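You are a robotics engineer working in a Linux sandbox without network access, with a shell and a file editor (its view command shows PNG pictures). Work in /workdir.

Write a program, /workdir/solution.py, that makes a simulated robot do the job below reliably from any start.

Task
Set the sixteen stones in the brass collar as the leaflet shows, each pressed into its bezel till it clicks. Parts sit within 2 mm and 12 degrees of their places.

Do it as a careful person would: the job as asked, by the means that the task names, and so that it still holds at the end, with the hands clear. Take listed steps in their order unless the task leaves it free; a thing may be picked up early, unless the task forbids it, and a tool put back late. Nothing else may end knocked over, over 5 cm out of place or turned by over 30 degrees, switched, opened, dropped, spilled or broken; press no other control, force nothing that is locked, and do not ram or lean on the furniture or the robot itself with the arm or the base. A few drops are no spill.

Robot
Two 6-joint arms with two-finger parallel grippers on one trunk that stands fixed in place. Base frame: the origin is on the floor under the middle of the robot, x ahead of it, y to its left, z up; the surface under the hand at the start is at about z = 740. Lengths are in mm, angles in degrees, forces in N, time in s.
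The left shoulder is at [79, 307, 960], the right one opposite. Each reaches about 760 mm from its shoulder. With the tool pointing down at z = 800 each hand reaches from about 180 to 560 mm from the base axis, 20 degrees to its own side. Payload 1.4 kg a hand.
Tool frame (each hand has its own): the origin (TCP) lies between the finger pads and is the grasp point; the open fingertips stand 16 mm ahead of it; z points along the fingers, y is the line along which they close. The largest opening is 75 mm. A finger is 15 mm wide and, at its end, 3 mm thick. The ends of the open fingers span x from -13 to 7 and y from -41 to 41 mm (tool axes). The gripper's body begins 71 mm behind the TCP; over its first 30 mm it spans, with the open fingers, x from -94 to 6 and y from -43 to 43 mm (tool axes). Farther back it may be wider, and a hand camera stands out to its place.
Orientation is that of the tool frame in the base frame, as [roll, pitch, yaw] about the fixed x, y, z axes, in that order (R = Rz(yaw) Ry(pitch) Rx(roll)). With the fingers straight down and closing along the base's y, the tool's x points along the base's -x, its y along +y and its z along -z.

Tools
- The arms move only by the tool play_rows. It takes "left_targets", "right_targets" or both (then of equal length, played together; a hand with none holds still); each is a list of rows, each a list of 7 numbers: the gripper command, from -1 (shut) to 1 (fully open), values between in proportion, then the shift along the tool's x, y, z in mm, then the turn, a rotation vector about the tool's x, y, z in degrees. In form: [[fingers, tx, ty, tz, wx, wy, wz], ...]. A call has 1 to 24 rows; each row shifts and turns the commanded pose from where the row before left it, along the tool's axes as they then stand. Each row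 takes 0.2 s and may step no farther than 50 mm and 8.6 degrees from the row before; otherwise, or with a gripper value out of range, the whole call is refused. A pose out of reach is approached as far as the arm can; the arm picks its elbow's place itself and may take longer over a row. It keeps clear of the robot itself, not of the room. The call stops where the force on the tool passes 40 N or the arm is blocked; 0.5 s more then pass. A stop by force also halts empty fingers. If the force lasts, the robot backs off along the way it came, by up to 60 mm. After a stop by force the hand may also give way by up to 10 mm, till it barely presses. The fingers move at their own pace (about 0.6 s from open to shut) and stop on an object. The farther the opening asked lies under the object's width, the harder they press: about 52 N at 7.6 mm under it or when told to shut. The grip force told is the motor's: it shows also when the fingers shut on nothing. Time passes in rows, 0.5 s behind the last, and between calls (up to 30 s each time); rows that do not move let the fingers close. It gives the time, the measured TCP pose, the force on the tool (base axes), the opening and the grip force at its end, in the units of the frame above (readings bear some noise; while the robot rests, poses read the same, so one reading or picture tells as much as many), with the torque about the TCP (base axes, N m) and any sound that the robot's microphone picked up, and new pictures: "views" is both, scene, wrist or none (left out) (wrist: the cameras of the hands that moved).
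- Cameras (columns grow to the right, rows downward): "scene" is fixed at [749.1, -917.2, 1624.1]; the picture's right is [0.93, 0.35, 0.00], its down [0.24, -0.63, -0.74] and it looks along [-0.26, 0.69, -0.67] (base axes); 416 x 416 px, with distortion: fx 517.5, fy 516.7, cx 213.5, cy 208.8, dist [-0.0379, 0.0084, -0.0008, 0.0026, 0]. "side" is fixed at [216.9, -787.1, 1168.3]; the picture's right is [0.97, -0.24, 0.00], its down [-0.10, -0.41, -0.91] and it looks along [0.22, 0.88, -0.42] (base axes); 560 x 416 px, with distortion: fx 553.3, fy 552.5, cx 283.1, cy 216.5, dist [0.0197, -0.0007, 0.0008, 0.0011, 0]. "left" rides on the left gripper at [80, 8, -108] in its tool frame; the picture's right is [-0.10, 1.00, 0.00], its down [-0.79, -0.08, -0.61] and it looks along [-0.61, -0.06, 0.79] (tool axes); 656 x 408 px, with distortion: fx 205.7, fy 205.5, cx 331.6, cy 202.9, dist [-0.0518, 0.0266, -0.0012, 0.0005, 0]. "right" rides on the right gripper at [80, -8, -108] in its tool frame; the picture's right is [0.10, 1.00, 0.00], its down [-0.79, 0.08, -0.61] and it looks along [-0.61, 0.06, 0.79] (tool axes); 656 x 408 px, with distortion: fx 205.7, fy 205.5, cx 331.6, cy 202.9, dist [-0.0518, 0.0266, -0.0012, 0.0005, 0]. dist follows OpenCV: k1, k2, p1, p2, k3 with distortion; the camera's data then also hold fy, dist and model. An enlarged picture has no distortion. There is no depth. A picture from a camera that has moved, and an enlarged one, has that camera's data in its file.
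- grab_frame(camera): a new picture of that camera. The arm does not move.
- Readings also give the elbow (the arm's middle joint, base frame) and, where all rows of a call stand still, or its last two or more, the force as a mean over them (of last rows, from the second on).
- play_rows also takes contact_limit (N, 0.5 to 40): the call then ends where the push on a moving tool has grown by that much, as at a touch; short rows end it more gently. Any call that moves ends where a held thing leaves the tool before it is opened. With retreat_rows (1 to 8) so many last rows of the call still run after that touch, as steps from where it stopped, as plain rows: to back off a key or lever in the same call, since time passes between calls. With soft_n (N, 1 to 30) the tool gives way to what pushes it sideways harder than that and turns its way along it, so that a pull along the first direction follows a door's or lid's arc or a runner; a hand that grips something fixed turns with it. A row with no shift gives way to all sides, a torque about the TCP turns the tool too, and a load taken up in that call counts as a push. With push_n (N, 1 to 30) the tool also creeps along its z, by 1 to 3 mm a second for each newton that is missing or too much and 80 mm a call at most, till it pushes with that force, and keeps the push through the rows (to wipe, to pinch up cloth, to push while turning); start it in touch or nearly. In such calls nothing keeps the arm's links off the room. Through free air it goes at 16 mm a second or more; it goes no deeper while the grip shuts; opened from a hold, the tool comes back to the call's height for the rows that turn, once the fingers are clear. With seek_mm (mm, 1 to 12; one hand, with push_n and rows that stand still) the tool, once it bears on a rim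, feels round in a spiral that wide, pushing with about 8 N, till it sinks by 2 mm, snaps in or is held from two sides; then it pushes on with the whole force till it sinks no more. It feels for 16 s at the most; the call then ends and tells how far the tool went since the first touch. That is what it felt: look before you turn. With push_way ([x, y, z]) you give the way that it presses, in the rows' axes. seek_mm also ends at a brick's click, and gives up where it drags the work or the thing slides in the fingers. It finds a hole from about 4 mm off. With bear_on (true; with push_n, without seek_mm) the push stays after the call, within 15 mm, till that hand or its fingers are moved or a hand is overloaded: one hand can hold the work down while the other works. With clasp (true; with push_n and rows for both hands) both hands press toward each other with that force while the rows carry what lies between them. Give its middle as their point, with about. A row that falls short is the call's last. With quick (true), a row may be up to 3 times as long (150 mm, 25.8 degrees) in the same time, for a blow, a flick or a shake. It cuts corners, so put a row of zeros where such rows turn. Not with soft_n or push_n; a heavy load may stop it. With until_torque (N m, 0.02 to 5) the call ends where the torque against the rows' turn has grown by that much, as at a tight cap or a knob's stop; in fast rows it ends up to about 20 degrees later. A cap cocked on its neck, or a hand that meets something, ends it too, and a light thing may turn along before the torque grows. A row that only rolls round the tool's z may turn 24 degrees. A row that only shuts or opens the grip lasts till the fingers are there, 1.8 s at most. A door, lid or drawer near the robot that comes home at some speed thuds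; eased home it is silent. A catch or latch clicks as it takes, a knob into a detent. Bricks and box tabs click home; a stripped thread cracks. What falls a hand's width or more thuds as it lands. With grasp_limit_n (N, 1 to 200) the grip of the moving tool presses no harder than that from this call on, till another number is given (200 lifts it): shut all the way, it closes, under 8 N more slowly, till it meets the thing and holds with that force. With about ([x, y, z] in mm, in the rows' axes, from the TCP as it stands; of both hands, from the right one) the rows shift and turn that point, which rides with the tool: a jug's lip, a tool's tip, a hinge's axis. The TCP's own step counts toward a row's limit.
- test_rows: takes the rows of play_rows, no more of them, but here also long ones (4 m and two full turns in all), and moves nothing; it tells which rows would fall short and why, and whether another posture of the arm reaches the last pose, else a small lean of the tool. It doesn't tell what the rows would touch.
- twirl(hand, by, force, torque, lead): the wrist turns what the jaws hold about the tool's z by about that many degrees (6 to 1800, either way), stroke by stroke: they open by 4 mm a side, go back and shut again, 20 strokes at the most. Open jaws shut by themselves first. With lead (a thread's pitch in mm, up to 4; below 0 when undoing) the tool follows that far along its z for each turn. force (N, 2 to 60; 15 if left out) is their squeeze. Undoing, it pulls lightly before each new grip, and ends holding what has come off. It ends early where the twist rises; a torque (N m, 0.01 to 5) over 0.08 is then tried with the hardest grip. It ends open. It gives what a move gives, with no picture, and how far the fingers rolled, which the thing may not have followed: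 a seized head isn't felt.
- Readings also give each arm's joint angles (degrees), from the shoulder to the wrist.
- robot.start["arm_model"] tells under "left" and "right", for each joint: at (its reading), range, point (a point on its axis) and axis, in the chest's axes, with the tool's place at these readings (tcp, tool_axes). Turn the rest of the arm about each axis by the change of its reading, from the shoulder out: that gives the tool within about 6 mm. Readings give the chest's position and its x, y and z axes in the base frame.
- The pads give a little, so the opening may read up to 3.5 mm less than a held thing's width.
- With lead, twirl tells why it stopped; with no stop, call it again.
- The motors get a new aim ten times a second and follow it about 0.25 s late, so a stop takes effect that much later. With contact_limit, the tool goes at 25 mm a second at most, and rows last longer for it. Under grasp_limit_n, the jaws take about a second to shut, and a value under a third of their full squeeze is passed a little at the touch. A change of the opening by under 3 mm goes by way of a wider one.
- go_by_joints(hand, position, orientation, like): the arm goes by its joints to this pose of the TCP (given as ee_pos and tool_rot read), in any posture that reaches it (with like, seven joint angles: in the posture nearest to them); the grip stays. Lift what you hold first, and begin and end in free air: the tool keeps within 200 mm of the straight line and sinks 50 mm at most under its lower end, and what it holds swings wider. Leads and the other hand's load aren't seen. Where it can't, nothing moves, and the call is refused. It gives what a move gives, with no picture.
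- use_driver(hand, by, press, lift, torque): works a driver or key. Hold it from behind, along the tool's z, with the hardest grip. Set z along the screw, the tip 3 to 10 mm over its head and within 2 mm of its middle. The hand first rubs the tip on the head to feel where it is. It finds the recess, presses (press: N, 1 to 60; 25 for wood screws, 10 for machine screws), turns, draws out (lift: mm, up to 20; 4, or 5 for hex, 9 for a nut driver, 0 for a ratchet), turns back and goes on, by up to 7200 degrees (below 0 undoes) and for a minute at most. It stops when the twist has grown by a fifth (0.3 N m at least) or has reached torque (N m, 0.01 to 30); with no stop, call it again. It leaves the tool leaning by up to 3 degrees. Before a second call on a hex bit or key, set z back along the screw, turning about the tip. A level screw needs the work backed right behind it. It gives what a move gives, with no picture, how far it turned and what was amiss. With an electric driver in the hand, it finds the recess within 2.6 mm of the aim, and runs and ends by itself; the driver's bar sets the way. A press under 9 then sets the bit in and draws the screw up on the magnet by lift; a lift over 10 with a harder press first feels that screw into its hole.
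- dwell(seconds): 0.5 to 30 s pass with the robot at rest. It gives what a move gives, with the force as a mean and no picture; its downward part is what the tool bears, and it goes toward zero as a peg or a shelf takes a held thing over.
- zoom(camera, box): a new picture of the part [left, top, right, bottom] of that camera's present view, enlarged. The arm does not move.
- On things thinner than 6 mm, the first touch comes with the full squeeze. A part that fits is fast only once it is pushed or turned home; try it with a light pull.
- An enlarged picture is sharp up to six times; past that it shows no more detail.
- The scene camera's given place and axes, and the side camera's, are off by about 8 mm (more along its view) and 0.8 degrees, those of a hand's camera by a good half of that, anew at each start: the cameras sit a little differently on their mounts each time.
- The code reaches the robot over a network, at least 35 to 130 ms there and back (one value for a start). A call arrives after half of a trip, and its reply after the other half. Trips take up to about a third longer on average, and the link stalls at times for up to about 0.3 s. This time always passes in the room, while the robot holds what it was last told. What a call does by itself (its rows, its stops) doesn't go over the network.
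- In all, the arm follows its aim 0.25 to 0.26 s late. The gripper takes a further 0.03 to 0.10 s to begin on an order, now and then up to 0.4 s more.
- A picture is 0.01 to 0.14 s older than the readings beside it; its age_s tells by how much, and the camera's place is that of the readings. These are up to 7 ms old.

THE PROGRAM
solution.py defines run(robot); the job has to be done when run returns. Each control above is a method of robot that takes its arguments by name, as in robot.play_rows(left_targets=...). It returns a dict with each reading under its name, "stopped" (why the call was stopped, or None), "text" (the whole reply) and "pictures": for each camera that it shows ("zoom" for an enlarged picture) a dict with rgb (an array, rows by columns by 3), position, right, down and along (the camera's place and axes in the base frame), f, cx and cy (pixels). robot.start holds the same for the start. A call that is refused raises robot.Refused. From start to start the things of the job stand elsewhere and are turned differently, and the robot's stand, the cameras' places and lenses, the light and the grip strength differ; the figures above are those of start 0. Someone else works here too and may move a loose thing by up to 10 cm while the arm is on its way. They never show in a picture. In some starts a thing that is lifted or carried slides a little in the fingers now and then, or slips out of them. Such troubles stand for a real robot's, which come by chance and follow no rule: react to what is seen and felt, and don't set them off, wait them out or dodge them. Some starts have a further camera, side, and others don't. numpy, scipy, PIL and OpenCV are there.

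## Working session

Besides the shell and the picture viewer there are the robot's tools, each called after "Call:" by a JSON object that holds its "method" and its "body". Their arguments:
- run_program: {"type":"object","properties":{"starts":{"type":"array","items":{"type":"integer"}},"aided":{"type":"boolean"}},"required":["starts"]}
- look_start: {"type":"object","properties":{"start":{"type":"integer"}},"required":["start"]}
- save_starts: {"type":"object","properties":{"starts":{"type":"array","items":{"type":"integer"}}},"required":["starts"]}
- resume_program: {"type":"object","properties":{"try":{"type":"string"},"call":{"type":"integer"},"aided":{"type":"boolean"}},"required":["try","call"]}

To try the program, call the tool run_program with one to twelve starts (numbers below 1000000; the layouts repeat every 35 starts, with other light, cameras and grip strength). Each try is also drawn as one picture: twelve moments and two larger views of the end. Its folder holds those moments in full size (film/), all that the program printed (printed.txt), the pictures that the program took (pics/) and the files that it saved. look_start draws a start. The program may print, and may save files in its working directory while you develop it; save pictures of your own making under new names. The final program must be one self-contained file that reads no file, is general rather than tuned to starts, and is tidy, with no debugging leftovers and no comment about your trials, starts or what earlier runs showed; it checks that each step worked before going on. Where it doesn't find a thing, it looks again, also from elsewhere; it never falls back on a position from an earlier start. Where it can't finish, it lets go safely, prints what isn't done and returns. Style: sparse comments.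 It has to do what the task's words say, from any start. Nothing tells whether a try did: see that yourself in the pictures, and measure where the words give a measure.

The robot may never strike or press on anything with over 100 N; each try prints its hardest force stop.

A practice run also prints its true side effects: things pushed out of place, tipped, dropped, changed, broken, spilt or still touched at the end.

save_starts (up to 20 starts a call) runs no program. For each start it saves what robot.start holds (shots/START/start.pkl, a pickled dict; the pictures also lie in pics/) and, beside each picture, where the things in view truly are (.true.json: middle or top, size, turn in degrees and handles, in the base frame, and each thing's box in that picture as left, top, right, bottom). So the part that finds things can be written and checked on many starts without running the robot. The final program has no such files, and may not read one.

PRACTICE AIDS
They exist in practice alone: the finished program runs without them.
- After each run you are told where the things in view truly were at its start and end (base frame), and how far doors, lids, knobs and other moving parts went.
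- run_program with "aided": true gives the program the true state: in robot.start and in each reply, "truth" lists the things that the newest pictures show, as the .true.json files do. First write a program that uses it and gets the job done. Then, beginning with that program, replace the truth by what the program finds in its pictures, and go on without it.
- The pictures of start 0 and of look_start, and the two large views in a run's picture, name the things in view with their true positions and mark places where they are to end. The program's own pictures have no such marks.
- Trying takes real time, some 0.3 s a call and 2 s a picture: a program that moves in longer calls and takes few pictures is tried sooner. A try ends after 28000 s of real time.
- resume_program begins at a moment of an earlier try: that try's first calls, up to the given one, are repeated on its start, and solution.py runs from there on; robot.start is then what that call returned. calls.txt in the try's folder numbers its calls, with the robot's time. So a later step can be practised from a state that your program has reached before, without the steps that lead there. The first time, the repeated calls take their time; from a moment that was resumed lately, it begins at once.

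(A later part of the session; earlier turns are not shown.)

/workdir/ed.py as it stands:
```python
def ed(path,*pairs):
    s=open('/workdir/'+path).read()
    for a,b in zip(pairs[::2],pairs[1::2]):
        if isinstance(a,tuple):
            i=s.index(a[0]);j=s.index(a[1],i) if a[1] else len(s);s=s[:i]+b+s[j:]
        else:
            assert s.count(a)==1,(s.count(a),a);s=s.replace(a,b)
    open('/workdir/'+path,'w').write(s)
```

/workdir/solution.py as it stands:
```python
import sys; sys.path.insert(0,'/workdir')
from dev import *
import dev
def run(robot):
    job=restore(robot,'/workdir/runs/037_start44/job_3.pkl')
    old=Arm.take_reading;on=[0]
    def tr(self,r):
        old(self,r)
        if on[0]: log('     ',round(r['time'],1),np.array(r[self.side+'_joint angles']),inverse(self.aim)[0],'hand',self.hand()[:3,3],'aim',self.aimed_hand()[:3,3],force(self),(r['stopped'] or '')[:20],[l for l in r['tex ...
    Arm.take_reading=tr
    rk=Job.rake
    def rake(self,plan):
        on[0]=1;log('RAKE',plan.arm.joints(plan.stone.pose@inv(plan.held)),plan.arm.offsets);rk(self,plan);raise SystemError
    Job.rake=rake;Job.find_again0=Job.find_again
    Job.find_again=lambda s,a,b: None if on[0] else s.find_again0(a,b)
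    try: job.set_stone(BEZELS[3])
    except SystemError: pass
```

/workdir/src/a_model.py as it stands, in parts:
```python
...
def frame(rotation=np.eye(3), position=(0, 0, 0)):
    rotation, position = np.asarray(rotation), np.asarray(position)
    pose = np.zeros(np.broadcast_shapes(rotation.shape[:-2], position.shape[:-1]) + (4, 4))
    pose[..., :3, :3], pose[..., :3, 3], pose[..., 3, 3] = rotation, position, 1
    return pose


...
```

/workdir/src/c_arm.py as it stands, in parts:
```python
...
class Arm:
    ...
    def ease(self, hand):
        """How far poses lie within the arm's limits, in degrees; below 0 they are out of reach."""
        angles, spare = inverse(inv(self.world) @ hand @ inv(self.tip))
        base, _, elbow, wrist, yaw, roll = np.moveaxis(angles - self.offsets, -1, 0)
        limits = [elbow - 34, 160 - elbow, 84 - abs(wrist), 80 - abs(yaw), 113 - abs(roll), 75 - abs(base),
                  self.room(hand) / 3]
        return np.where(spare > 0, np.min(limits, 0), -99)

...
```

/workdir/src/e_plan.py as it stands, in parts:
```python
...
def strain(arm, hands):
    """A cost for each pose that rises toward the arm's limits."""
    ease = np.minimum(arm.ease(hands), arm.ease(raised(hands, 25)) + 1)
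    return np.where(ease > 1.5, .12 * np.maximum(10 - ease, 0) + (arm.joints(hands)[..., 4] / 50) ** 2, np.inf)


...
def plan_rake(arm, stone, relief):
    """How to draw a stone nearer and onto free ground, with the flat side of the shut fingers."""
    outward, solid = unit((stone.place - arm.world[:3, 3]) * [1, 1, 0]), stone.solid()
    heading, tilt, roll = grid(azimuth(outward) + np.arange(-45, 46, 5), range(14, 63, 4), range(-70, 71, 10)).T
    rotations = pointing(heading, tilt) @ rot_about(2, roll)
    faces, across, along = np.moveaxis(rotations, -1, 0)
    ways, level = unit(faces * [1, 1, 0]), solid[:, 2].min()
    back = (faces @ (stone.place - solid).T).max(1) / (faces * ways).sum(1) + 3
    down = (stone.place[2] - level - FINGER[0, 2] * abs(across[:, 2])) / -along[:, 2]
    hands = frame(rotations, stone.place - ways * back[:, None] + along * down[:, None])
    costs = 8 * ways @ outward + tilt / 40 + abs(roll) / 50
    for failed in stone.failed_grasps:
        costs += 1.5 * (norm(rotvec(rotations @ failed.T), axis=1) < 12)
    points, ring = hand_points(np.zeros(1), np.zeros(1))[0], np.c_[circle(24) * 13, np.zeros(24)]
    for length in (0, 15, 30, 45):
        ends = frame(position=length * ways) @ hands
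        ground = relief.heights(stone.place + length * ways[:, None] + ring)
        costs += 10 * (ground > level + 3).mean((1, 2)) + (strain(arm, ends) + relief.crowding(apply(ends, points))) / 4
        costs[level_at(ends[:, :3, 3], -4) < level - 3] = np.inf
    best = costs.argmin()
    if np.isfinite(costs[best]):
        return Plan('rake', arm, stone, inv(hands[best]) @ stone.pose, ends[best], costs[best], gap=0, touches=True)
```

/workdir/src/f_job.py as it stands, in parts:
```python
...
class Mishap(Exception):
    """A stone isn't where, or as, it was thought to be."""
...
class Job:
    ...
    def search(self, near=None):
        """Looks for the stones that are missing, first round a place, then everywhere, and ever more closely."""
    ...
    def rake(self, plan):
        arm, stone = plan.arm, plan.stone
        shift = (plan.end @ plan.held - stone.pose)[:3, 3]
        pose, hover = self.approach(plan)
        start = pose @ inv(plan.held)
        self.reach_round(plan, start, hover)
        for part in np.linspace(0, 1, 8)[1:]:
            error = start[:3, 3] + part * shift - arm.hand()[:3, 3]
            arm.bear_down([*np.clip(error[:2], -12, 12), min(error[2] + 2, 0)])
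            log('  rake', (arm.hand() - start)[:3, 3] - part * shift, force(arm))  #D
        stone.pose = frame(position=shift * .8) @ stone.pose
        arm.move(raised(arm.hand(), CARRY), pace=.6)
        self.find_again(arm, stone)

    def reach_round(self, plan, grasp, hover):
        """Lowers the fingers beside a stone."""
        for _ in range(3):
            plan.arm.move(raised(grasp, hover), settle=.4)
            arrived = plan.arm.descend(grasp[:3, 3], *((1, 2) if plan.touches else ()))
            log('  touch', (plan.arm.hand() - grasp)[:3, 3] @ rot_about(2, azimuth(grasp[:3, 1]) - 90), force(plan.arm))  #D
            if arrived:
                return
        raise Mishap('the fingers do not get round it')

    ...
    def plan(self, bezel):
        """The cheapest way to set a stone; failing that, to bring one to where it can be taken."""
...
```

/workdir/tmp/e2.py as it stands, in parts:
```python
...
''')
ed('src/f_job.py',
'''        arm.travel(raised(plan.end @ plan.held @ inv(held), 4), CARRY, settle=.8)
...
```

```bash
cd /workdir && sed -n '/^RAKE/,$p' runs/039_start44/log.txt | cut -c1-230
```

```text
RAKE [ 11.6  80.7  36.8   5.3  -1.3 -25. ] [-0.2  0.9 -0.4  2.7 -1.5 -3. ] 
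      669.5 [ 11.9  77.3   0.   39.    6.7  91.  -24.7] [ 11.6  77.9  37.4   7.5  -1.3 -25. ] hand [  75.9 -137.9   22.4] aim [  77.5 -139.9   23.3] [-13.5  -3.    2. ]  [] 
      671.6 [ 11.9  77.6   0.   37.7   7.   91.3 -24.9] [ 11.6  77.9  37.4   7.5  -1.3 -25. ] hand [  79.2 -137.9   27.3] aim [  77.5 -139.9   23.3] [ 1.6 -0.1 -0.7]  [] 
  hover [69.5 86.2 12.4] [ 5.7  1.3 -0.1] -5.0 
      675.5 [ 12.6  85.7   0.   23.8  15.3  95.9 -21.4] [ 12.5  86.8  19.1  17.2  -6.  -21.5] hand [  77.4 -139.7    8.8] aim [  84.1 -140.    23.2] [ 0.6  0.1 -1.3]  [] 
      676.5 [ 12.5  85.2   0.   24.3  13.3  95.9 -21.4] [ 12.5  86.1  23.8  13.4  -6.1 -21.3] hand [  83.4 -139.1   15.9] aim [  82.  -139.9    8.9] [-15.8  -4.    3.1]  [] 
      677.2 [ 12.6  86.    0.   25.1  13.1  96.1 -21.3] [ 12.5  86.6  23.8  12.7  -6.1 -21.3] hand [  78.4 -140.     2.1] aim [  82.4 -140.5    4.6] [-7.2 -0.8 -0.8]  [] 
      678.2 [ 12.5  85.8   0.   25.9  12.   96.2 -21.3] [ 12.5  86.6  23.8  11.5  -6.3 -21.3] hand [  79.4 -140.3    1.4] aim [  86.3 -140.5    8.8] [-14.7  -2.8  -0.6]  [] 
      679.0 [ 12.6  86.3   0.   25.   11.5  96.4 -21.3] [ 12.4  86.4  23.8  10.7  -6.4 -21.3] hand [  82.5 -139.2    3.9] aim [  89.4 -140.3   13.6] [-20.2  -4.5   1.9]  [] 
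      679.9 [ 12.6  86.2   0.   25.3  11.3  96.5 -21.3] [ 12.4  86.2  23.8  10.6  -6.6 -21.3] hand [  82.6 -140.2    3.9] aim [  90.5 -140.9   16.5] [-24.9  -4.8   2.7]  [] 
   steer left [1.5 0.2 4.9] 
      681.1 [ 12.7  86.5   0.   26.   10.1  96.8 -21.5] [ 12.4  86.8  23.5  10.4  -6.6 -21.3] hand [  82.6 -140.1   -1.3] aim [  90.5 -140.9   12.8] [ 0.6  0.1 -0.1] stopped in row 2 (ri [] 
  stop right stopped in row 2 (right hand): the force on the tool passed its limit at 40 N (the readings are from after the stop); the commanded pose is now the measured one [] 
      681.9 [ 12.5  86.2   0.   24.9  10.4  96.7 -21.5] [ 12.7  86.6  25.9   9.7  -6.9 -21.5] hand [  87.  -140.7    9.5] aim [  83.6 -140.    -1.3] [-7.6 -0.7  2.1]  [] 
      682.7 [ 12.5  86.7   0.   25.3  10.1  96.6 -21.4] [ 12.7  87.2  26.    9.7  -6.6 -21.5] hand [  85.  -141.1    1.6] aim [  81.5 -139.5   -8.3] [0.7 0.4 0.8]  [] 
      683.5 [ 12.6  87.1   0.   24.9   9.3  96.3 -21.4] [ 12.7  87.2  26.    9.8  -6.3 -21.5] hand [  87.1 -138.7    1.5] aim [  80.8 -138.7   -9.8] [6.7 1.6 0.4]  [] 
   steer left [-3.  -1.3 -2.8] 
      684.5 [ 12.6  86.    0.   26.5   9.7  96.3 -21.4] [ 12.7  86.1  26.8  10.1  -6.3 -21.5] hand [  83.7 -139.6    1.9] aim [  80.8 -138.7   -3.3] [ 5.1  1.9 -0.6]  [] 
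      685.9 [ 12.4  85.6   0.   27.3   9.3  95.8 -21.4] [ 12.7  87.2  27.3  11.3  -6.1 -21.3] hand [  83.6 -139.7    1.3] aim [  70.5 -140.3  -23.9] [7.5 1.8 0.3]  [] 
  touch [-0.4  0.5  0.1] [7.5 1.8 0.3] 
      686.9 [ 12.3  83.3   0.   32.7   6.9  95.7 -21.5] [ 12.3  83.9  34.1   7.7  -5.8 -21.6] hand [  78.1 -142.9   -3.9] aim [  67.2 -145.8  -23.9] [9.7 2.2 0.4]  [] 
  rake [-2.1  2.2 -5.1] [9.7 2.2 0.4] 
      687.8 [ 11.8  81.2   0.   36.6   4.   95.2 -21.9] [ 11.6  82.1  38.    5.7  -5.3 -22.1] hand [  79.8 -147.     1.6] aim [  65.4 -153.1  -23.9] [9.7 2.4 0.4]  [] 
  rake [3.4 3.2 0.4] [9.7 2.4 0.4] 
      688.8 [ 11.4  77.1   0.   45.1  -0.4  94.4 -22.1] [ 11.   78.2  46.1   1.4  -4.8 -22.5] hand [  71.7 -151.3    1.3] aim [  58.1 -161.4  -23.9] [6.7 1.6 1.3]  [] 
  rake [-0.8  4.1  0.2] [6.7 1.6 1.3] 
      689.8 [ 10.7  75.3   0.   49.1  -2.8  93.2 -22.6] [ 10.1  76.5  49.7  -0.6  -4.1 -23. ] hand [  68.9 -157.9    1.5] aim [  55.1 -170.6  -23.9] [5.5 1.3 1.1]  [] 
  rake [0.3 2.6 0.3] [5.5 1.3 1.1] 
      690.8 [  9.9  73.5   0.   52.8  -4.7  92.5 -23. ] [  9.4  74.7  53.5  -2.6  -3.6 -23.4] hand [  64.9 -166.2    1.2] aim [  50.9 -178.3  -23.9] [4.1 0.2 1. ]  [] 
  rake [ 0.1 -0.6  0. ] [4.1 0.2 1. ] 
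      691.8 [  9.3  72.1   0.   55.8  -6.4  92.1 -23.4] [  9.   73.3  56.5  -4.2  -3.3 -23.7] hand [  61.5 -172.5    0.9] aim [  46.9 -182.8  -23.9] [2.5 0.6 1.5]  [] 
  rake [ 0.7 -1.8 -0.3] [2.5 0.6 1.5] 
      692.8 [  9.   70.8   0.   58.6  -8.   92.  -23.6] [  8.8  71.9  59.5  -5.8  -3.  -23.9] hand [  57.7 -176.5    1. ] aim [  42.3 -186.2  -23.9] [4.4 1.7 2.3]  [] 
  rake [ 0.7 -0.7 -0.1] [4.4 1.7 2.3] 
      694.8 [  9.   66.5   0.   58.4  -2.6  91.8 -23.4] [  9.1  66.   59.   -3.6  -2.1 -23.5] hand [  55.9 -175.8   34.8] aim [  57.7 -176.5   39. ] [-8.8 -1.1  1.2]  [] 
```

```bash
cd /workdir && cat > tmp/e3.py <<'E'
import sys; sys.path.insert(0,'/workdir')
from ed import ed
ed('src/f_job.py',
'''        start = pose @ inv(plan.held)
''','''        start = frame(stone.pose[:3, :3], pose[:3, 3]) @ inv(plan.held)
''',
'''        """Lowers the fingers beside a stone."""
''','''        """Lowers the fingers beside a stone."""
        if plan.arm.ease(grasp) < -4:
            raise Mishap('it is out of reach that way')
''')
ed('src/e_plan.py',
'''    for length in (0, 15, 30, 45):
''','''    costs += np.minimum(strain(arm, frame(position=5 * outward) @ hands), 8) / 2
    for length in (0, 15, 30, 45):
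''')
E
python tmp/e3.py; cat tmp/t21.py; cd tmp; python t21.py
```

```text
from rv import *
for i in (0,3):
  job=job_of('035_start9',i)
  for s in job.loose:
    rel=job.relief(s);G=[len(Grasps(a,s,rel).costs) for a in job.arms]
    if max(G)<6:
      for a in job.arms:
        p=plan_rake(a,s,rel)
        if p:
            H=s.pose@inv(p.held);sh=(p.end@p.held-s.pose)[:3,3]
            print(s.shape,s.colour,s.place,round(tilt_of(s.pose)),G,a.side,'tip',H[:3,3],'shift',sh,'in',round(-sh@unit((s.place-a.world[:3,3])*[1,1,0])),'joints',a.joints(H),'tilt',round(180-tilt_of(H)),round(p.cost,1))
large teal [ 73.2 151.2   6. ] 0 [0, 0] left tip [ 84.4 162.8   2.5] shift [-15.4 -42.3   0. ] in 4 joints [-10.4  83.3  44.3 -11.   -1.3 -71.3] tilt 62 2.5
teardrop teal [ 11.7 302.6  -3. ] 34 [0, 0] left tip [ 41.7 298.1 -12. ] shift [-44.5   6.7   0. ] in 45 joints [-2.9 76.6 42.8 13.3 -5.5  2.6] tilt 46 -1.3
oval blue [ 63.4 -78.4   6. ] 0 [0, 0] right tip [ 71.6 -65.2   1.9] shift [ -7.4 -44.4  -0. ] in 18 joints [ 19.2  80.2  43.6  -4.8  -3.  -44.9] tilt 58 -0.3
large teal [ 73.2 151.2   6. ] 0 [0, 0] left tip [ 84.4 162.8   2.5] shift [-15.4 -42.3   0. ] in 4 joints [-10.4  83.3  44.3 -11.   -1.3 -71.3] tilt 62 2.5
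oval blue [ 63.4 -78.4   6. ] 0 [0, 0] right tip [ 71.6 -65.2   1.9] shift [ -7.4 -44.4  -0. ] in 18 joints [ 19.2  80.2  43.6  -4.8  -3.  -44.9] tilt 58 -0.5
```

```bash
cd /workdir && ./mk.sh fresh && python build.py tmp/sol_check.py
```

```text
undefined set()
unused {'_', 'run', '__init__'}
unused attrs set()
lines 1647 long []
```

Call:
{"method": "run_program", "body": {"starts": [30,39,44,74,79,65], "aided": true}}

```text
start 30: the program ran to its end; ended at 1664 s after 1117 calls; force stops 0; side effects: none; picture: runs/040_start30/film.png
truly, at the start (base frame, mm): small round red stone middle [668.0, 304.0, 758.0], turned 174.0 degrees; square blue stone middle [453.0, 219.0, 746.0], turned 3.0 degrees; small round white stone middle [481.0, 413.0, 758.0], turned -11.0 degrees; large round red stone middle [615.0, -106.0, 758.0], turned -163.0 degrees; small round white stone middle [324.0, 243.0, 746.0], turned -80.0 degrees; square blue stone middle [673.0, -157.0, 746.0], turned -118.0 degrees; small round red stone middle [382.0, 384.0, 746.0], turned 178.0 degrees; small round teal stone middle [454.0, 130.0, 746.0], turned -138.0 degrees; oval orange stone middle [455.0, 330.0, 746.0], turned -46.0 degrees; large round teal stone middle [458.0, 78.0, 750.0], turned 90.0 degrees; oval blue stone middle [496.0, -33.0, 758.0], turned -69.0 degrees; teardrop teal stone middle [650.0, 438.0, 758.0], turned -50.0 degrees; oval blue stone middle [425.0, 267.0, 746.0], turned 171.0 degrees; large round teal stone middle [473.0, 174.0, 758.0], turned -153.0 degrees; oval orange stone middle [663.0, -57.0, 758.0], turned 179.0 degrees; small round teal stone middle [464.0, -167.0, 746.0], turned -82.0 degrees
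truly, at the end (base frame, mm): small round red stone middle [619.0, 80.0, 760.0], turned 145.0 degrees; square blue stone middle [588.0, 216.0, 760.0], turned -1.0 degrees; small round white stone middle [566.0, 189.0, 760.0], turned -43.0 degrees; large round red stone middle [558.0, 155.0, 760.0], turned -104.0 degrees; small round white stone middle [566.0, 121.0, 760.0], turned -14.0 degrees; square blue stone middle [588.0, 94.0, 760.0], turned -91.0 degrees; small round red stone middle [619.0, 231.0, 760.0], turned 120.0 degrees; small round teal stone middle [601.0, 261.0, 760.0], turned 176.0 degrees; oval orange stone middle [570.0, 245.0, 760.0], turned -89.0 degrees; large round teal stone middle [545.0, 90.0, 760.0], turned 14.0 degrees; oval blue stone middle [530.0, 121.0, 760.0], turned -92.0 degrees; teardrop teal stone middle [520.0, 155.0, 760.0], turned -92.0 degrees; oval blue stone middle [530.0, 189.0, 760.0], turned -92.0 degrees; large round teal stone middle [545.0, 220.0, 760.0], turned -155.0 degrees; oval orange stone middle [570.0, 65.0, 760.0], turned -90.0 degrees; small round teal stone middle [601.0, 50.0, 760.0], turned -41.0 degrees
Trying again with the large teal stone: the fingers do not get round it.

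start 39: the program ran to its end; ended at 1949 s after 1270 calls; force stops 0; side effects: none; picture: runs/040_start39/film.png
truly, at the start (base frame, mm): small round red stone middle [429.0, 55.0, 746.0], turned 104.0 degrees; square blue stone middle [508.0, -277.0, 746.0], turned -112.0 degrees; small round white stone middle [615.0, 343.0, 758.0], turned -72.0 degrees; large round red stone middle [431.0, -168.0, 746.0], turned 179.0 degrees; small round white stone middle [713.0, 365.0, 746.0], turned 90.0 degrees; square blue stone middle [505.0, -237.0, 747.0], turned 13.0 degrees; small round red stone middle [507.0, 92.0, 746.0], turned 137.0 degrees; small round teal stone middle [732.0, 220.0, 758.0], turned -143.0 degrees; oval orange stone middle [537.0, 196.0, 758.0], turned -177.0 degrees; large round teal stone middle [527.0, -136.0, 758.0], turned 55.0 degrees; oval blue stone middle [572.0, -213.0, 758.0], turned 178.0 degrees; teardrop teal stone middle [408.0, 122.0, 746.0], turned 95.0 degrees; oval blue stone middle [362.0, -36.0, 746.0], turned 16.0 degrees; large round teal stone middle [536.0, 364.0, 746.0], turned -152.0 degrees; oval orange stone middle [505.0, 142.0, 746.0], turned -172.0 degrees; small round teal stone middle [625.0, -315.0, 746.0], turned 20.0 degrees
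truly, at the end (base frame, mm): small round red stone middle [670.0, 130.0, 760.0], turned 99.0 degrees; square blue stone middle [638.0, 115.0, 760.0], turned 1.0 degrees; small round white stone middle [616.0, 88.0, 760.0], turned -99.0 degrees; large round red stone middle [608.0, 54.0, 760.0], turned -153.0 degrees; small round white stone middle [616.0, 21.0, 760.0], turned -100.0 degrees; square blue stone middle [638.0, -6.0, 760.0], turned -91.0 degrees; small round red stone middle [669.0, -21.0, 760.0], turned 138.0 degrees; small round teal stone middle [651.0, -51.0, 760.0], turned 166.0 degrees; oval orange stone middle [620.0, 144.0, 760.0], turned -91.0 degrees; large round teal stone middle [595.0, -11.0, 760.0], turned -8.0 degrees; oval blue stone middle [580.0, 20.0, 760.0], turned -90.0 degrees; teardrop teal stone middle [570.0, 54.0, 760.0], turned -90.0 degrees; oval blue stone middle [580.0, 89.0, 760.0], turned 91.0 degrees; large round teal stone middle [596.0, 120.0, 760.0], turned 101.0 degrees; oval orange stone middle [620.0, -35.0, 760.0], turned 90.0 degrees; small round teal stone middle [651.0, 160.0, 760.0], turned 98.0 degrees

start 44: the program ran to its end; ended at 3653 s after 2407 calls; force stops 0; side effects: none; picture: runs/040_start44/film.png
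truly, at the start (base frame, mm): small round red stone middle [455.0, -12.0, 746.0], turned 83.0 degrees; square blue stone middle [573.0, -209.0, 758.0], turned -117.0 degrees; small round white stone middle [589.0, 138.0, 758.0], turned -113.0 degrees; large round red stone middle [510.0, -371.0, 746.0], turned 123.0 degrees; small round white stone middle [423.0, -34.0, 746.0], turned -103.0 degrees; square blue stone middle [714.0, -229.0, 758.0], turned 107.0 degrees; small round red stone middle [545.0, 252.0, 747.0], turned -180.0 degrees; small round teal stone middle [462.0, -139.0, 746.0], turned 6.0 degrees; oval orange stone middle [512.0, -156.0, 747.0], turned 101.0 degrees; large round teal stone middle [432.0, -206.0, 746.0], turned -51.0 degrees; oval blue stone middle [629.0, -255.0, 758.0], turned 39.0 degrees; teardrop teal stone middle [700.0, 254.0, 749.0], turned 105.0 degrees; oval blue stone middle [755.0, -192.0, 758.0], turned -129.0 degrees; large round teal stone middle [761.0, 105.0, 758.0], turned -62.0 degrees; oval orange stone middle [558.0, -395.0, 746.0], turned 125.0 degrees; small round teal stone middle [563.0, -333.0, 758.0], turned 180.0 degrees
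truly, at the end (base frame, mm): small round red stone middle [667.0, 30.0, 760.0], turned 69.0 degrees; square blue stone middle [638.0, -106.0, 760.0], turned -89.0 degrees; small round white stone middle [616.0, -80.0, 760.0], turned -153.0 degrees; large round red stone middle [608.0, -46.0, 760.0], turned 152.0 degrees; small round white stone middle [615.0, -12.0, 760.0], turned -159.0 degrees; square blue stone middle [636.0, 15.0, 760.0], turned -179.0 degrees; small round red stone middle [670.0, -120.0, 760.0], turned 129.0 degrees; small round teal stone middle [652.0, -151.0, 760.0], turned -108.0 degrees; oval orange stone middle [621.0, -136.0, 760.0], turned 90.0 degrees; large round teal stone middle [594.0, 19.0, 760.0], turned -26.0 degrees; oval blue stone middle [579.0, -12.0, 760.0], turned 91.0 degrees; teardrop teal stone middle [570.0, -47.0, 760.0], turned -89.0 degrees; oval blue stone middle [580.0, -81.0, 760.0], turned -89.0 degrees; large round teal stone middle [596.0, -112.0, 760.0], turned -97.0 degrees; oval orange stone middle [618.0, 44.0, 760.0], turned 93.0 degrees; small round teal stone middle [649.0, 60.0, 760.0], turned -82.0 degrees
Trying again with the small white stone: it lies otherwise.
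Trying again with the small red stone: it has not clicked.
Trying again with the small red stone: the fingers do not get round it.
Trying again with the small red stone: the collar comes along.
Trying again with the small red stone: it has not clicked.
Trying again with the small red stone: it has not clicked.
Trying again with the small teal stone: it has not clicked.
Trying again with the small teal stone: it is not between the fingers.
Trying again with the small teal stone: it has not clicked.
Trying again with the small teal stone: it is not between the fingers.
Trying again with the small teal stone: it lies otherwise.
Trying again with the small teal stone: it lies otherwise.

start 74: the program ran to its end; ended at 2012 s after 1215 calls; force stops 0; side effects: none; picture: runs/040_start74/film.png
truly, at the start (base frame, mm): small round red stone middle [429.0, 55.0, 746.0], turned 104.0 degrees; square blue stone middle [508.0, -277.0, 746.0], turned -112.0 degrees; small round white stone middle [615.0, 343.0, 758.0], turned -72.0 degrees; large round red stone middle [431.0, -168.0, 746.0], turned 179.0 degrees; small round white stone middle [713.0, 365.0, 746.0], turned 90.0 degrees; square blue stone middle [505.0, -237.0, 747.0], turned 13.0 degrees; small round red stone middle [507.0, 92.0, 746.0], turned 137.0 degrees; small round teal stone middle [732.0, 220.0, 758.0], turned -143.0 degrees; oval orange stone middle [537.0, 196.0, 758.0], turned -177.0 degrees; large round teal stone middle [527.0, -136.0, 758.0], turned 55.0 degrees; oval blue stone middle [572.0, -213.0, 758.0], turned 178.0 degrees; teardrop teal stone middle [408.0, 122.0, 746.0], turned 95.0 degrees; oval blue stone middle [362.0, -36.0, 746.0], turned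 16.0 degrees; large round teal stone middle [536.0, 364.0, 746.0], turned -152.0 degrees; oval orange stone middle [505.0, 142.0, 746.0], turned -172.0 degrees; small round teal stone middle [625.0, -315.0, 746.0], turned 20.0 degrees
truly, at the end (base frame, mm): small round red stone middle [669.0, 130.0, 760.0], turned 96.0 degrees; square blue stone middle [638.0, 116.0, 760.0], turned -1.0 degrees; small round white stone middle [616.0, 89.0, 760.0], turned -108.0 degrees; large round red stone middle [608.0, 55.0, 760.0], turned -151.0 degrees; small round white stone middle [615.0, 21.0, 760.0], turned -16.0 degrees; square blue stone middle [637.0, -6.0, 760.0], turned -93.0 degrees; small round red stone middle [668.0, -21.0, 760.0], turned 154.0 degrees; small round teal stone middle [650.0, -51.0, 760.0], turned 167.0 degrees; oval orange stone middle [620.0, 145.0, 760.0], turned -92.0 degrees; large round teal stone middle [595.0, -10.0, 760.0], turned 18.0 degrees; oval blue stone middle [579.0, 21.0, 760.0], turned -86.0 degrees; teardrop teal stone middle [570.0, 55.0, 760.0], turned -91.0 degrees; oval blue stone middle [580.0, 90.0, 760.0], turned 90.0 degrees; large round teal stone middle [596.0, 120.0, 760.0], turned 102.0 degrees; oval orange stone middle [619.0, -35.0, 760.0], turned 88.0 degrees; small round teal stone middle [651.0, 160.0, 760.0], turned 63.0 degrees
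Trying again with the small white stone: the fingers do not get round it.

start 79: the program ran to its end; ended at 2388 s after 1566 calls; force stops 0; side effects: none; picture: runs/040_start79/film.png
truly, at the start (base frame, mm): small round red stone middle [455.0, -12.0, 746.0], turned 83.0 degrees; square blue stone middle [573.0, -209.0, 758.0], turned -117.0 degrees; small round white stone middle [589.0, 138.0, 758.0], turned -113.0 degrees; large round red stone middle [510.0, -371.0, 746.0], turned 123.0 degrees; small round white stone middle [423.0, -34.0, 746.0], turned -103.0 degrees; square blue stone middle [714.0, -229.0, 758.0], turned 107.0 degrees; small round red stone middle [545.0, 252.0, 747.0], turned -180.0 degrees; small round teal stone middle [462.0, -139.0, 746.0], turned 6.0 degrees; oval orange stone middle [512.0, -156.0, 747.0], turned 101.0 degrees; large round teal stone middle [432.0, -206.0, 746.0], turned -51.0 degrees; oval blue stone middle [629.0, -255.0, 758.0], turned 39.0 degrees; teardrop teal stone middle [700.0, 254.0, 749.0], turned 105.0 degrees; oval blue stone middle [755.0, -192.0, 758.0], turned -129.0 degrees; large round teal stone middle [761.0, 105.0, 758.0], turned -62.0 degrees; oval orange stone middle [558.0, -395.0, 746.0], turned 125.0 degrees; small round teal stone middle [563.0, -333.0, 758.0], turned 180.0 degrees
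truly, at the end (base frame, mm): small round red stone middle [669.0, 31.0, 760.0], turned 84.0 degrees; square blue stone middle [638.0, -105.0, 760.0], turned 91.0 degrees; small round white stone middle [616.0, -78.0, 760.0], turned -158.0 degrees; large round red stone middle [608.0, -45.0, 760.0], turned 154.0 degrees; small round white stone middle [616.0, -11.0, 760.0], turned -80.0 degrees; square blue stone middle [638.0, 16.0, 760.0], turned 88.0 degrees; small round red stone middle [669.0, -120.0, 760.0], turned 79.0 degrees; small round teal stone middle [651.0, 61.0, 760.0], turned 18.0 degrees; oval orange stone middle [620.0, -134.0, 760.0], turned 90.0 degrees; large round teal stone middle [595.0, 21.0, 760.0], turned -12.0 degrees; oval blue stone middle [580.0, -10.0, 760.0], turned 91.0 degrees; teardrop teal stone middle [570.0, -45.0, 760.0], turned -87.0 degrees; oval blue stone middle [580.0, -79.0, 760.0], turned -90.0 degrees; large round teal stone middle [595.0, -110.0, 760.0], turned -112.0 degrees; oval orange stone middle [620.0, 45.0, 760.0], turned 91.0 degrees; small round teal stone middle [651.0, -150.0, 760.0], turned -159.0 degrees
Trying again with the square blue stone: the fingers do not get round it.

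start 65: the program ran to its end; ended at 1579 s after 1052 calls; force stops 0; side effects: none; picture: runs/040_start65/film.png
truly, at the start (base frame, mm): small round red stone middle [668.0, 304.0, 758.0], turned 174.0 degrees; square blue stone middle [453.0, 219.0, 746.0], turned 3.0 degrees; small round white stone middle [481.0, 413.0, 758.0], turned -11.0 degrees; large round red stone middle [615.0, -106.0, 758.0], turned -163.0 degrees; small round white stone middle [324.0, 243.0, 746.0], turned -80.0 degrees; square blue stone middle [673.0, -157.0, 746.0], turned -118.0 degrees; small round red stone middle [382.0, 384.0, 746.0], turned 178.0 degrees; small round teal stone middle [454.0, 130.0, 746.0], turned -138.0 degrees; oval orange stone middle [455.0, 330.0, 746.0], turned -46.0 degrees; large round teal stone middle [458.0, 78.0, 750.0], turned 90.0 degrees; oval blue stone middle [496.0, -33.0, 758.0], turned -69.0 degrees; teardrop teal stone middle [650.0, 438.0, 758.0], turned -50.0 degrees; oval blue stone middle [425.0, 267.0, 746.0], turned 171.0 degrees; large round teal stone middle [473.0, 174.0, 758.0], turned -153.0 degrees; oval orange stone middle [663.0, -57.0, 758.0], turned 179.0 degrees; small round teal stone middle [464.0, -167.0, 746.0], turned -82.0 degrees
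truly, at the end (base frame, mm): small round red stone middle [619.0, 80.0, 760.0], turned 162.0 degrees; square blue stone middle [588.0, 216.0, 760.0], turned 2.0 degrees; small round white stone middle [566.0, 121.0, 760.0], turned -10.0 degrees; large round red stone middle [558.0, 155.0, 760.0], turned -100.0 degrees; small round white stone middle [566.0, 189.0, 760.0], turned -63.0 degrees; square blue stone middle [588.0, 94.0, 760.0], turned -89.0 degrees; small round red stone middle [619.0, 230.0, 760.0], turned 119.0 degrees; small round teal stone middle [601.0, 261.0, 760.0], turned 179.0 degrees; oval orange stone middle [570.0, 245.0, 760.0], turned -90.0 degrees; large round teal stone middle [545.0, 90.0, 760.0], turned 7.0 degrees; oval blue stone middle [530.0, 121.0, 760.0], turned -90.0 degrees; teardrop teal stone middle [520.0, 155.0, 760.0], turned -90.0 degrees; oval blue stone middle [530.0, 189.0, 760.0], turned -90.0 degrees; large round teal stone middle [545.0, 220.0, 760.0], turned -165.0 degrees; oval orange stone middle [570.0, 65.0, 760.0], turned -90.0 degrees; small round teal stone middle [601.0, 50.0, 760.0], turned -33.0 degrees
```

```bash
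cd /workdir; cat > tmp/t34.py <<'E'
import glob,re,sys,numpy as np
np.set_printoptions(suppress=True,precision=2,linewidth=200)
R=[]
for f in sorted(glob.glob('/workdir/runs/%s*/log.txt'%sys.argv[1])):
    for blk in open(f).read().split('PLAN ')[1:]:
        h=blk.split('\n')[0]
        hi=re.search(r'  high (\S+) \[(.*?)\]',blk)
        if ' set [' not in h or not hi: continue
        head,tilt=map(int,re.search(r'->\((-?\d+), (-?\d+)\)',h).groups())
        fx=re.findall(r'fix \[(.*?)\]',blk)
        if not fx: continue
        e=np.array(fx[-1].split(),float)-np.array(hi.group(2).split(),float)
        c,s=np.cos(np.radians(head)),np.sin(np.radians(head))
        R.append((tilt,e[0]*c+e[1]*s,-e[0]*s+e[1]*c,e[2],float(hi.group(1)),blk.count('BLIND')))
R=np.array(R)
for t in np.unique(R[:,0]):
    r=R[(R[:,0]==t)];print(t,len(r),r[:,1:].mean(0),r[:,1:4].std(0))
E
python tmp/t34.py 040; sed -n '/^SAVE 10/,/^SAVE 14/p' runs/040_start44/log.txt | cut -c1-165 | head -150
```

```text
30.0 29 [-0.46  0.    0.01 80.1   0.  ] [0.39 0.8  1.05]
37.0 14 [-0.31  0.34  0.38 64.14  0.  ] [0.5  0.95 0.43]
43.0 14 [-0.21 -0.16  0.02 48.07  0.29] [0.53 0.65 0.28]
49.0 7 [ 0.34 -0.7   0.06 33.    0.29] [0.38 1.31 0.32]
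53.0 2 [ 0.14 -0.07  0.2  24.    1.  ] [0.07 0.28 0.8 ]
SAVE 10 1688.6 
PLAN small red stone at 78 degrees right relay [-234.   33.   -6.] (-12, 2)->(-15, 2) held [-6.2  0.  -5.8] gap 31 cost 0.6 tilt 0->0 t 1688.6 #192
  hover [78.5 91.7  6. ] [-0.7  0.4  2.6] -1.8 
  touch [1.  0.1 7.7] [-3.9 -1.2  0.5] 
  touch [0.2 1.  0.6] [4.  3.  2.6] 
  shut 13.5 15.0 moved [-1.2  0.5 -0.9] 0.0 under 0.5 ray -0.82 [5.2 5.7] 
found small red [-308.  -64.   -4.] t0 2 0.93 | d [-3.5  0.   2.2] yaw -0.0  #196
PLAN small red stone at 78 degrees left set [-308.  -64.   -6.] (-57, 49)->(-45, 49) held [-4.5  0.  -3.9] gap 31 cost 3.9 tilt 0->0 t 1759.8 #196
  hover [81.5 90.5  7.6] [ 0.5 -1.9  4. ] 1.2 
  touch [ 1.3 -0.8  1.4] [-2.   3.4  3.7] 
  shut 13.5 15.0 moved [-0.2 -0.1  0. ] 0.0 under 0.9 ray -0.13 [5.3 6.1] 
  high 33.0 [-1.2 -0.8  1.4] 
  over [-0.1 -0.  -0.1] [4.7 6.2] [69.   3.4]  
    err [-0.8 -2.1  1.1] 0.0 fix [-1.4 -1.5  2.1] [-0.2 -0.1  0.2] 
   steer left [-0.8  0.1 -1.2] 
  over [-0.1 -0.2 -0.1] [5.1 6. ] [79.  3.]  
    err [ 0.3 -0.8  0.5] -0.0 fix [-1.8 -2.1  1.6] [-0.2 -0.1  0.3] 
  over [-0.1  0.2 -0.1] [5.3 6.1] [75.   2.4]  
    err [-0.5 -0.1  0.1] 0.0 fix [-1.8 -1.9  1.9] [-0.2 -0.1  0.2] 
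  drop small red [-18.  75.  16.] t0 | d [ 1.5 -0.5  1.8] yaw 0.0  
  lies small red [-18.  74.   9.] t0 [18] | d [-0.1  0.4  0.4] yaw 0.0 WRONG small round red stone 18 
  press [ 1.7 -1.8 -4.4] [ 2.4 -2.8  3.8] 
  stop left stopped in row 10 (left hand): the arm was blocked (hand on something outside); the commanded pose is now the measured one [] 
  press [ 6.8 -6.9  1.6] [-3.3  0.9 -0.1] 
MISHAP it has not clicked #205
vague small red [-20.  78.  11.] t0 4 0 | d [-0.   1.6  1. ] yaw 0.0 WRONG small round red stone 25 
PLAN small red stone at 78 degrees left relay [-20.  78.  11.] (-30, 43)->(-30, 43) held [-2.4  0.  -2.6] gap 31 cost 5.5 tilt 0->0 t 1856.8 #209
  hover [81.5 90.5  7.6] [0.  0.  1.6] 0.0 
  touch [0.6 0.5 6.3] [-3.8  1.5  0.1] 
  touch [0.8 2.2 8.5] [-10.7   4.4   2.2] 
  touch [-2.6 -0.3 -2.1] [-7.3  2.8  0. ] 
MISHAP the fingers do not get round it #210
vague small red [-20.  77.  11.] t0 4 0 | d [0.  0.6 1. ] yaw 0.0 WRONG small round red stone 25 
PLAN small red stone at 78 degrees left relay [-20.  77.  11.] (0, 49)->(-30, 49) held [-2.6  0.  -2.3] gap 23 cost 7.3 tilt 0->0 t 1929.5 #214
  hover [81.5 90.5  7.6] [0.  0.  2.3] 0.0 
  touch [-2.   1.2 -3.9] [-2.3  1.  -0.4] 
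  lifted 18.0 4.625748010185443 
MISHAP the collar comes along #216
vague small red [-19.  76.  11.] t0 4 0 | d [1.4 2.1 2. ] yaw 0.0  
PLAN small red stone at 78 degrees left relay [-19.  76.  11.] (-30, 49)->(-30, 49) held [-2.6  0.  -2.3] gap 31 cost 8.1 tilt 0->0 t 1973.2 #220
  hover [81.5 90.5  7.6] [0.  0.  1.7] 0.0 
   steer left [ 1.4 -0.1  2.1] 
  touch [2.3 1.3 8.2] [ 8. -3. -1.] 
  touch [ 0.6 -0.1 -0.5] [0.3 0.1 0.4] 
  lifted 13.5 2.254140405027222 
found small red [-291.  116.   -5.] t0 2 0.92 | d [-3.2  2.1  0.9] yaw -0.0  #224
PLAN small red stone at 78 degrees left set [-291.  116.   -6.] (-26, 49)->(-45, 49) held [-4.5  0.  -3.9] gap 31 cost 3.7 tilt 0->0 t 2038.5 #224
  hover [72.2 87.4 10.7] [ 2.8 -0.9  0.7] 1.5 
  touch [ 0.2 -0.4  1.5] [-0.8  1.6  3.9] 
  shut 13.5 15.0 moved [ 0.1 -0.   0.7] 0.0 under 1.4 ray -0.13 [5.8 5.9] 
  high 33.0 [-3.5 -0.5  1.5] 
  over [ 0.6 -0.   0.4] [5.6 5.4] [104.    2.9]  
    err [-3.   0.3 -2.7] 0.0 fix [-3.4 -0.4  2. ] [-0.2 -0.   1.1] 
   steer left [-1.2 -0.1 -2.4] 
  over [ 0.4 -0.4  0.3] [5.5 6.3] [97.   3.2]  
    err [ 0.4 -0.  -0.9] -0.0 fix [-2.8  0.6  1.7] [-0.2  0.   1. ] 
  drop small red [-19.  77.  17.] t0 | d [ 1.6 -0.   1.6] yaw 0.0  
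  lies small red [-19.  77.   9.] t0 [22] | d [ 1.   0.9 -0.8] yaw -0.0 WRONG small round red stone 22 
  press [ 3.2 -1.6 -2.3] [ 0.2 -1.   7.2] 
  stop left stopped in row 10 (left hand): the arm was blocked (hand on something outside); the commanded pose is now the measured one [] 
  press [ 7.4 -8.7  2.4] [-2.9  1.8 -0.3] 
MISHAP it has not clicked #231
vague small red [-21.  78.  11.] t0 4 0 | d [0.4 1.9 1. ] yaw -0.0 WRONG small round red stone 28 
PLAN small red stone at 78 degrees left relay [-21.  78.  11.] (-59, 53)->(-30, 53) held [-2.8 -0.  -2.1] gap 31 cost 6.6 tilt 0->0 t 2121.3 #235
  hover [72.2 87.4 10.7] [0.  0.  1.4] 0.0 
  touch [ 0.5 -0.7  1.9] [-8.2  3.3  2. ] 
  lifted 13.5 1.721868888857852 
found small red [-291.  116.   -5.] t0 2 0.96 | d [-3.1  1.6  0.7] yaw -0.0  #239
PLAN small red stone at 78 degrees left set [-291.  116.   -6.] (-29, 49)->(-44, 49) held [-4.5  0.  -3.9] gap 31 cost 3.9 tilt 0->0 t 2159.8 #239
  hover [73.8 89.  10.2] [ 2.  -0.8  1. ] 1.4 
  touch [-1.2 -0.4  1.6] [-1.9  2.3  5.8] 
  shut 13.5 15.0 moved [-0.  -0.2  0.6] 0.0 under 1.4 ray -0.13 [5.5 6.1] 
  high 33.0 [-2.6  0.9  1.9] 
  over [0.3 0.  0.2] [5.6 5.5] [90.   2.6]  
    err [-1.8 -0.5 -0.7] 0.0 fix [-3.4 -0.4  1.9] [-0.2 -0.1  1.2] 
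  over [ 0.4 -0.2  0.3] [5.6 6. ] [91.  3.]  
    err [-0.2 -0.8 -0.7] -0.0 fix [-3.7 -1.5  1.9] [-0.2 -0.1  1.2] 
   steer left [ 0.8  0.6 -0.3] 
  over [ 0.4 -0.4  0.3] [5.3 5.8] [93.   2.8]  
    err [ 0.3  0.2 -1.5] -0.0 fix [-3.8 -1.4  1.3] [-0.2 -0.1  1.3] 
  drop small red [-20.  75.  17.] t0 | d [ 0.7 -2.3  0.8] yaw -0.0  
  lies small red [-20.  75.   9.] t0 [19] | d [ 0.  -1.1 -0.2] yaw -0.0 WRONG small round red stone 19 
  press [ 1.4 -4.5 -4.8] [-5.4  0.7  6. ] 
  stop left stopped in row 10 (left hand): the arm was blocked (hand on something outside); the commanded pose is now the measured one [] 
  press [ 9.7 -7.5  2.7] [1.1 0.1 0.4] 
MISHAP it has not clicked #248
vague small red [-21.  78.  11.] t0 4 0 | d [-0.7  1.7  1. ] yaw -0.0 WRONG small round red stone 24 
PLAN small red stone at 78 degrees left relay [-21.  78.  11.] (-59, 53)->(-30, 53) held [-2.8  0.  -2.1] gap 31 cost 6.6 tilt 0->0 t 2253.8 #252
  hover [73.8 89.  10.2] [0.  0.  1.6] 0.0 
   steer left [-2.  -0.1  0. ] 
  touch [-0.1 -1.  -1.4] [-0.7  0.   0.3] 
  lifted 13.2 1.4042880772415316 
found small red [-296.  117.   -5.] t0 2 0.94 | d [-3.9  1.8  0.8] yaw 0.0  #256
PLAN small red stone at 78 degrees left set [-296.  117.   -6.] (-28, 49)->(-44, 49) held [-4.5  0.  -3.9] gap 31 cost 3.9 tilt 0->0 t 2300.7 #256
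  hover [71.3 88.   9.4] [ 2.6 -0.7  1.2] 1.6 
  touch [-0.8  0.   1.3] [-5.8  4.   9.5] 
  shut 13.5 15.0 moved [0.4 0.3 1.4] 0.0 under 1.2 ray -0.12 [5.5 5.9] 
  high 32.0 [-3.   1.   1.5] 
  over [ 0.5 -0.6  0.3] [5.4 5.3] [91.   3.3]  
    err [-0.9  0.2 -2.1] -0.0 fix [-4.1 -1.6  2.1] [-0.3 -0.1  1.3] 
  over [ 0.2 -0.6  0.1] [5.5 5.9] [84.  3.]  
    err [ 0.3  0.6 -0.3] 0.0 fix [-3.8 -1.   1.6] [-0.2 -0.   1.2] 
  over [ 0.1 -0.4  0.1] [4.8 5.2] [77.   2.9]  
    err [-0.1 -0.2  1.5] -0.0 fix [-3.9 -1.2  1.4] [0.1 0.  1.2] 
  drop small red [-20.  75.  14.] t0 | d [ 1.  -0.7  0.8] yaw -0.0  
  lies small red [-20.  75.   9.] t0 [0] | d [-1.1  1.1 -0.1] yaw -0.0  
    heard: snap 
  press [ 3.5 -0.9 -3. ] [-5.9  1.4  6. ] 
SAVE 11 2354.4 
PLAN small red stone at -78 degrees left relay [-145.  302.   -4.] (90, -36)->(-30, 53) held [-4.2 -0.  -3.6] gap 31 cost 2.5 tilt 92->3 t 2354.4 #265
  hover [84.3 94.5  7. ] [-0.6 -5.6  1.6] 0.1 
  touch [ 1.5 -1.   1.6] [2.1 0.7 2.9] 
  shut 13.5 15.0 moved [ 0.2 -0.8  0. ] 0.0 under 1.6 ray -1.0 [5.4 4.4] 
found small red [-291.  115.   -5.] t0 2 0.87 | d [-3.2  2.1  0.8] yaw -0.0  #269
PLAN small red stone at -78 degrees right set [-291.  115.   -6.] (46, 43)->(46, 43) held [-4.1  0.  -4.4] gap 31 cost 3.0 tilt 0->0 t 2399.9 #269
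  hover [83.7 90.9  6.9] [-1.  -1.6  4.8] 1.9 
  touch [-0.1  1.3  0.8] [-0.9 -1.4  5. ] 
  shut 13.5 15.0 moved [0.  0.3 0.9] 0.0 under 0.6 ray -0.25 [5.1 6.4] 
  high 47.0 [0.2 1.4 0.9] 
  over [ 0.3 -0.2  0.2] [4.9 5.9] [159.    2.4]  
    err [ 0.2  1.9 -4.4] 0.0 fix [-0.1  0.1  0.5] [ 0.2 -0.1  1.3] 
   steer left [-1.5  1.   0. ] 
  over [ 0.2 -0.2  0.1] [4.8 4.6] [123.    2.4]  
    err [0.4 2.  1.5] 0.0 fix [-0.8  1.9  0.5] [ 0.1 -0.1  1.4] 
   steer left [ 0.9 -0.6  0.3] 
  over [0.2 0.  0.1] [5.  4.2] [117.    2.3]  
    err [ 1.5 -1.   2.1] -0.0 fix [-0.4  1.6  1.4] [ 0.1 -0.2  1.4] 
   steer left [-0.1 -1.  -0.8] 
  over [ 0.3 -0.   0.2] [5.1 5.3] [148.    2.3]  
    err [-1.6 -0.1 -4.1] 0.0 fix [-0.2  1.6  0.7] [ 0.2 -0.1  1.4] 
   steer left [ 1.1 -0.7  1.1] 
  over [ 0.4 -0.2  0.3] [4.8 4.9] [137.    2.3]  
    err [-0.1 -1.  -0.8] -0.0 fix [-0.2  0.4  0.6] [ 0.1 -0.1  1.3] 
  over [0.3 0.  0.2] [5.2 4.9] [134.    2.3]  
    err [-0.2  0.4 -0.7] 0.0 fix [-0.2  0.7  0.8] [ 0.1 -0.1  1.4] 
  drop small red [-16. -76.  16.] t0 | d [-1.2 -0.1  0.5] yaw -0.0  
  lies small red [-16. -76.   8.] t0 [0] | d [-0.4  0.4 -0.7] yaw -0.0  
    heard: snap 
  press [ 0.7 -1.5 -1.6] [ 2.1 -0.7  7.7] 
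SAVE 12 2489.2 
PLAN small teal stone at 72 degrees right relay [-228.  -95.   -6.] (-32, 2)->(-15, 2) held [-6.2  0.  -5.8] gap 31 cost 0.6 tilt 0->0 t 2489.2 #284
  hover [81.3 85.4  7.7] [-1.5  1.2  1.4] -0.6 
  touch [-0.3 -0.1  0.5] [-2.1 -0.8  3.5] 
  shut 13.5 15.0 moved [-0.1  0.1 -0.1] 0.0 under 0.2 ray -0.82 [5.3 6. ] 
found small teal [-308.  -67.   -4.] t0 2 0.68 | d [-3.8 -0.5  2.2] yaw 0.0  #288
PLAN small teal stone at 72 degrees left set [-308.  -67.   -6.] (-54, 37)->(-29, 37) held [-3.6 -0.  -4.8] gap 31 cost 2.7 tilt 0->0 t 2529.6 #288
  hover [76.2 86.6 10.8] [ 1.7 -0.6  3.6] -0.1 
  touch [-0.1 -1.1  1.7] [ 1.9 -0.4  3.7] 
  shut 14.0 15.0 moved [ 0.3 -0.4  1.2] 0.0 under 1.2 ray -0.33 [5.5 6.3] 
  high 61.0 [-4.4 -0.9  1.7] 
```

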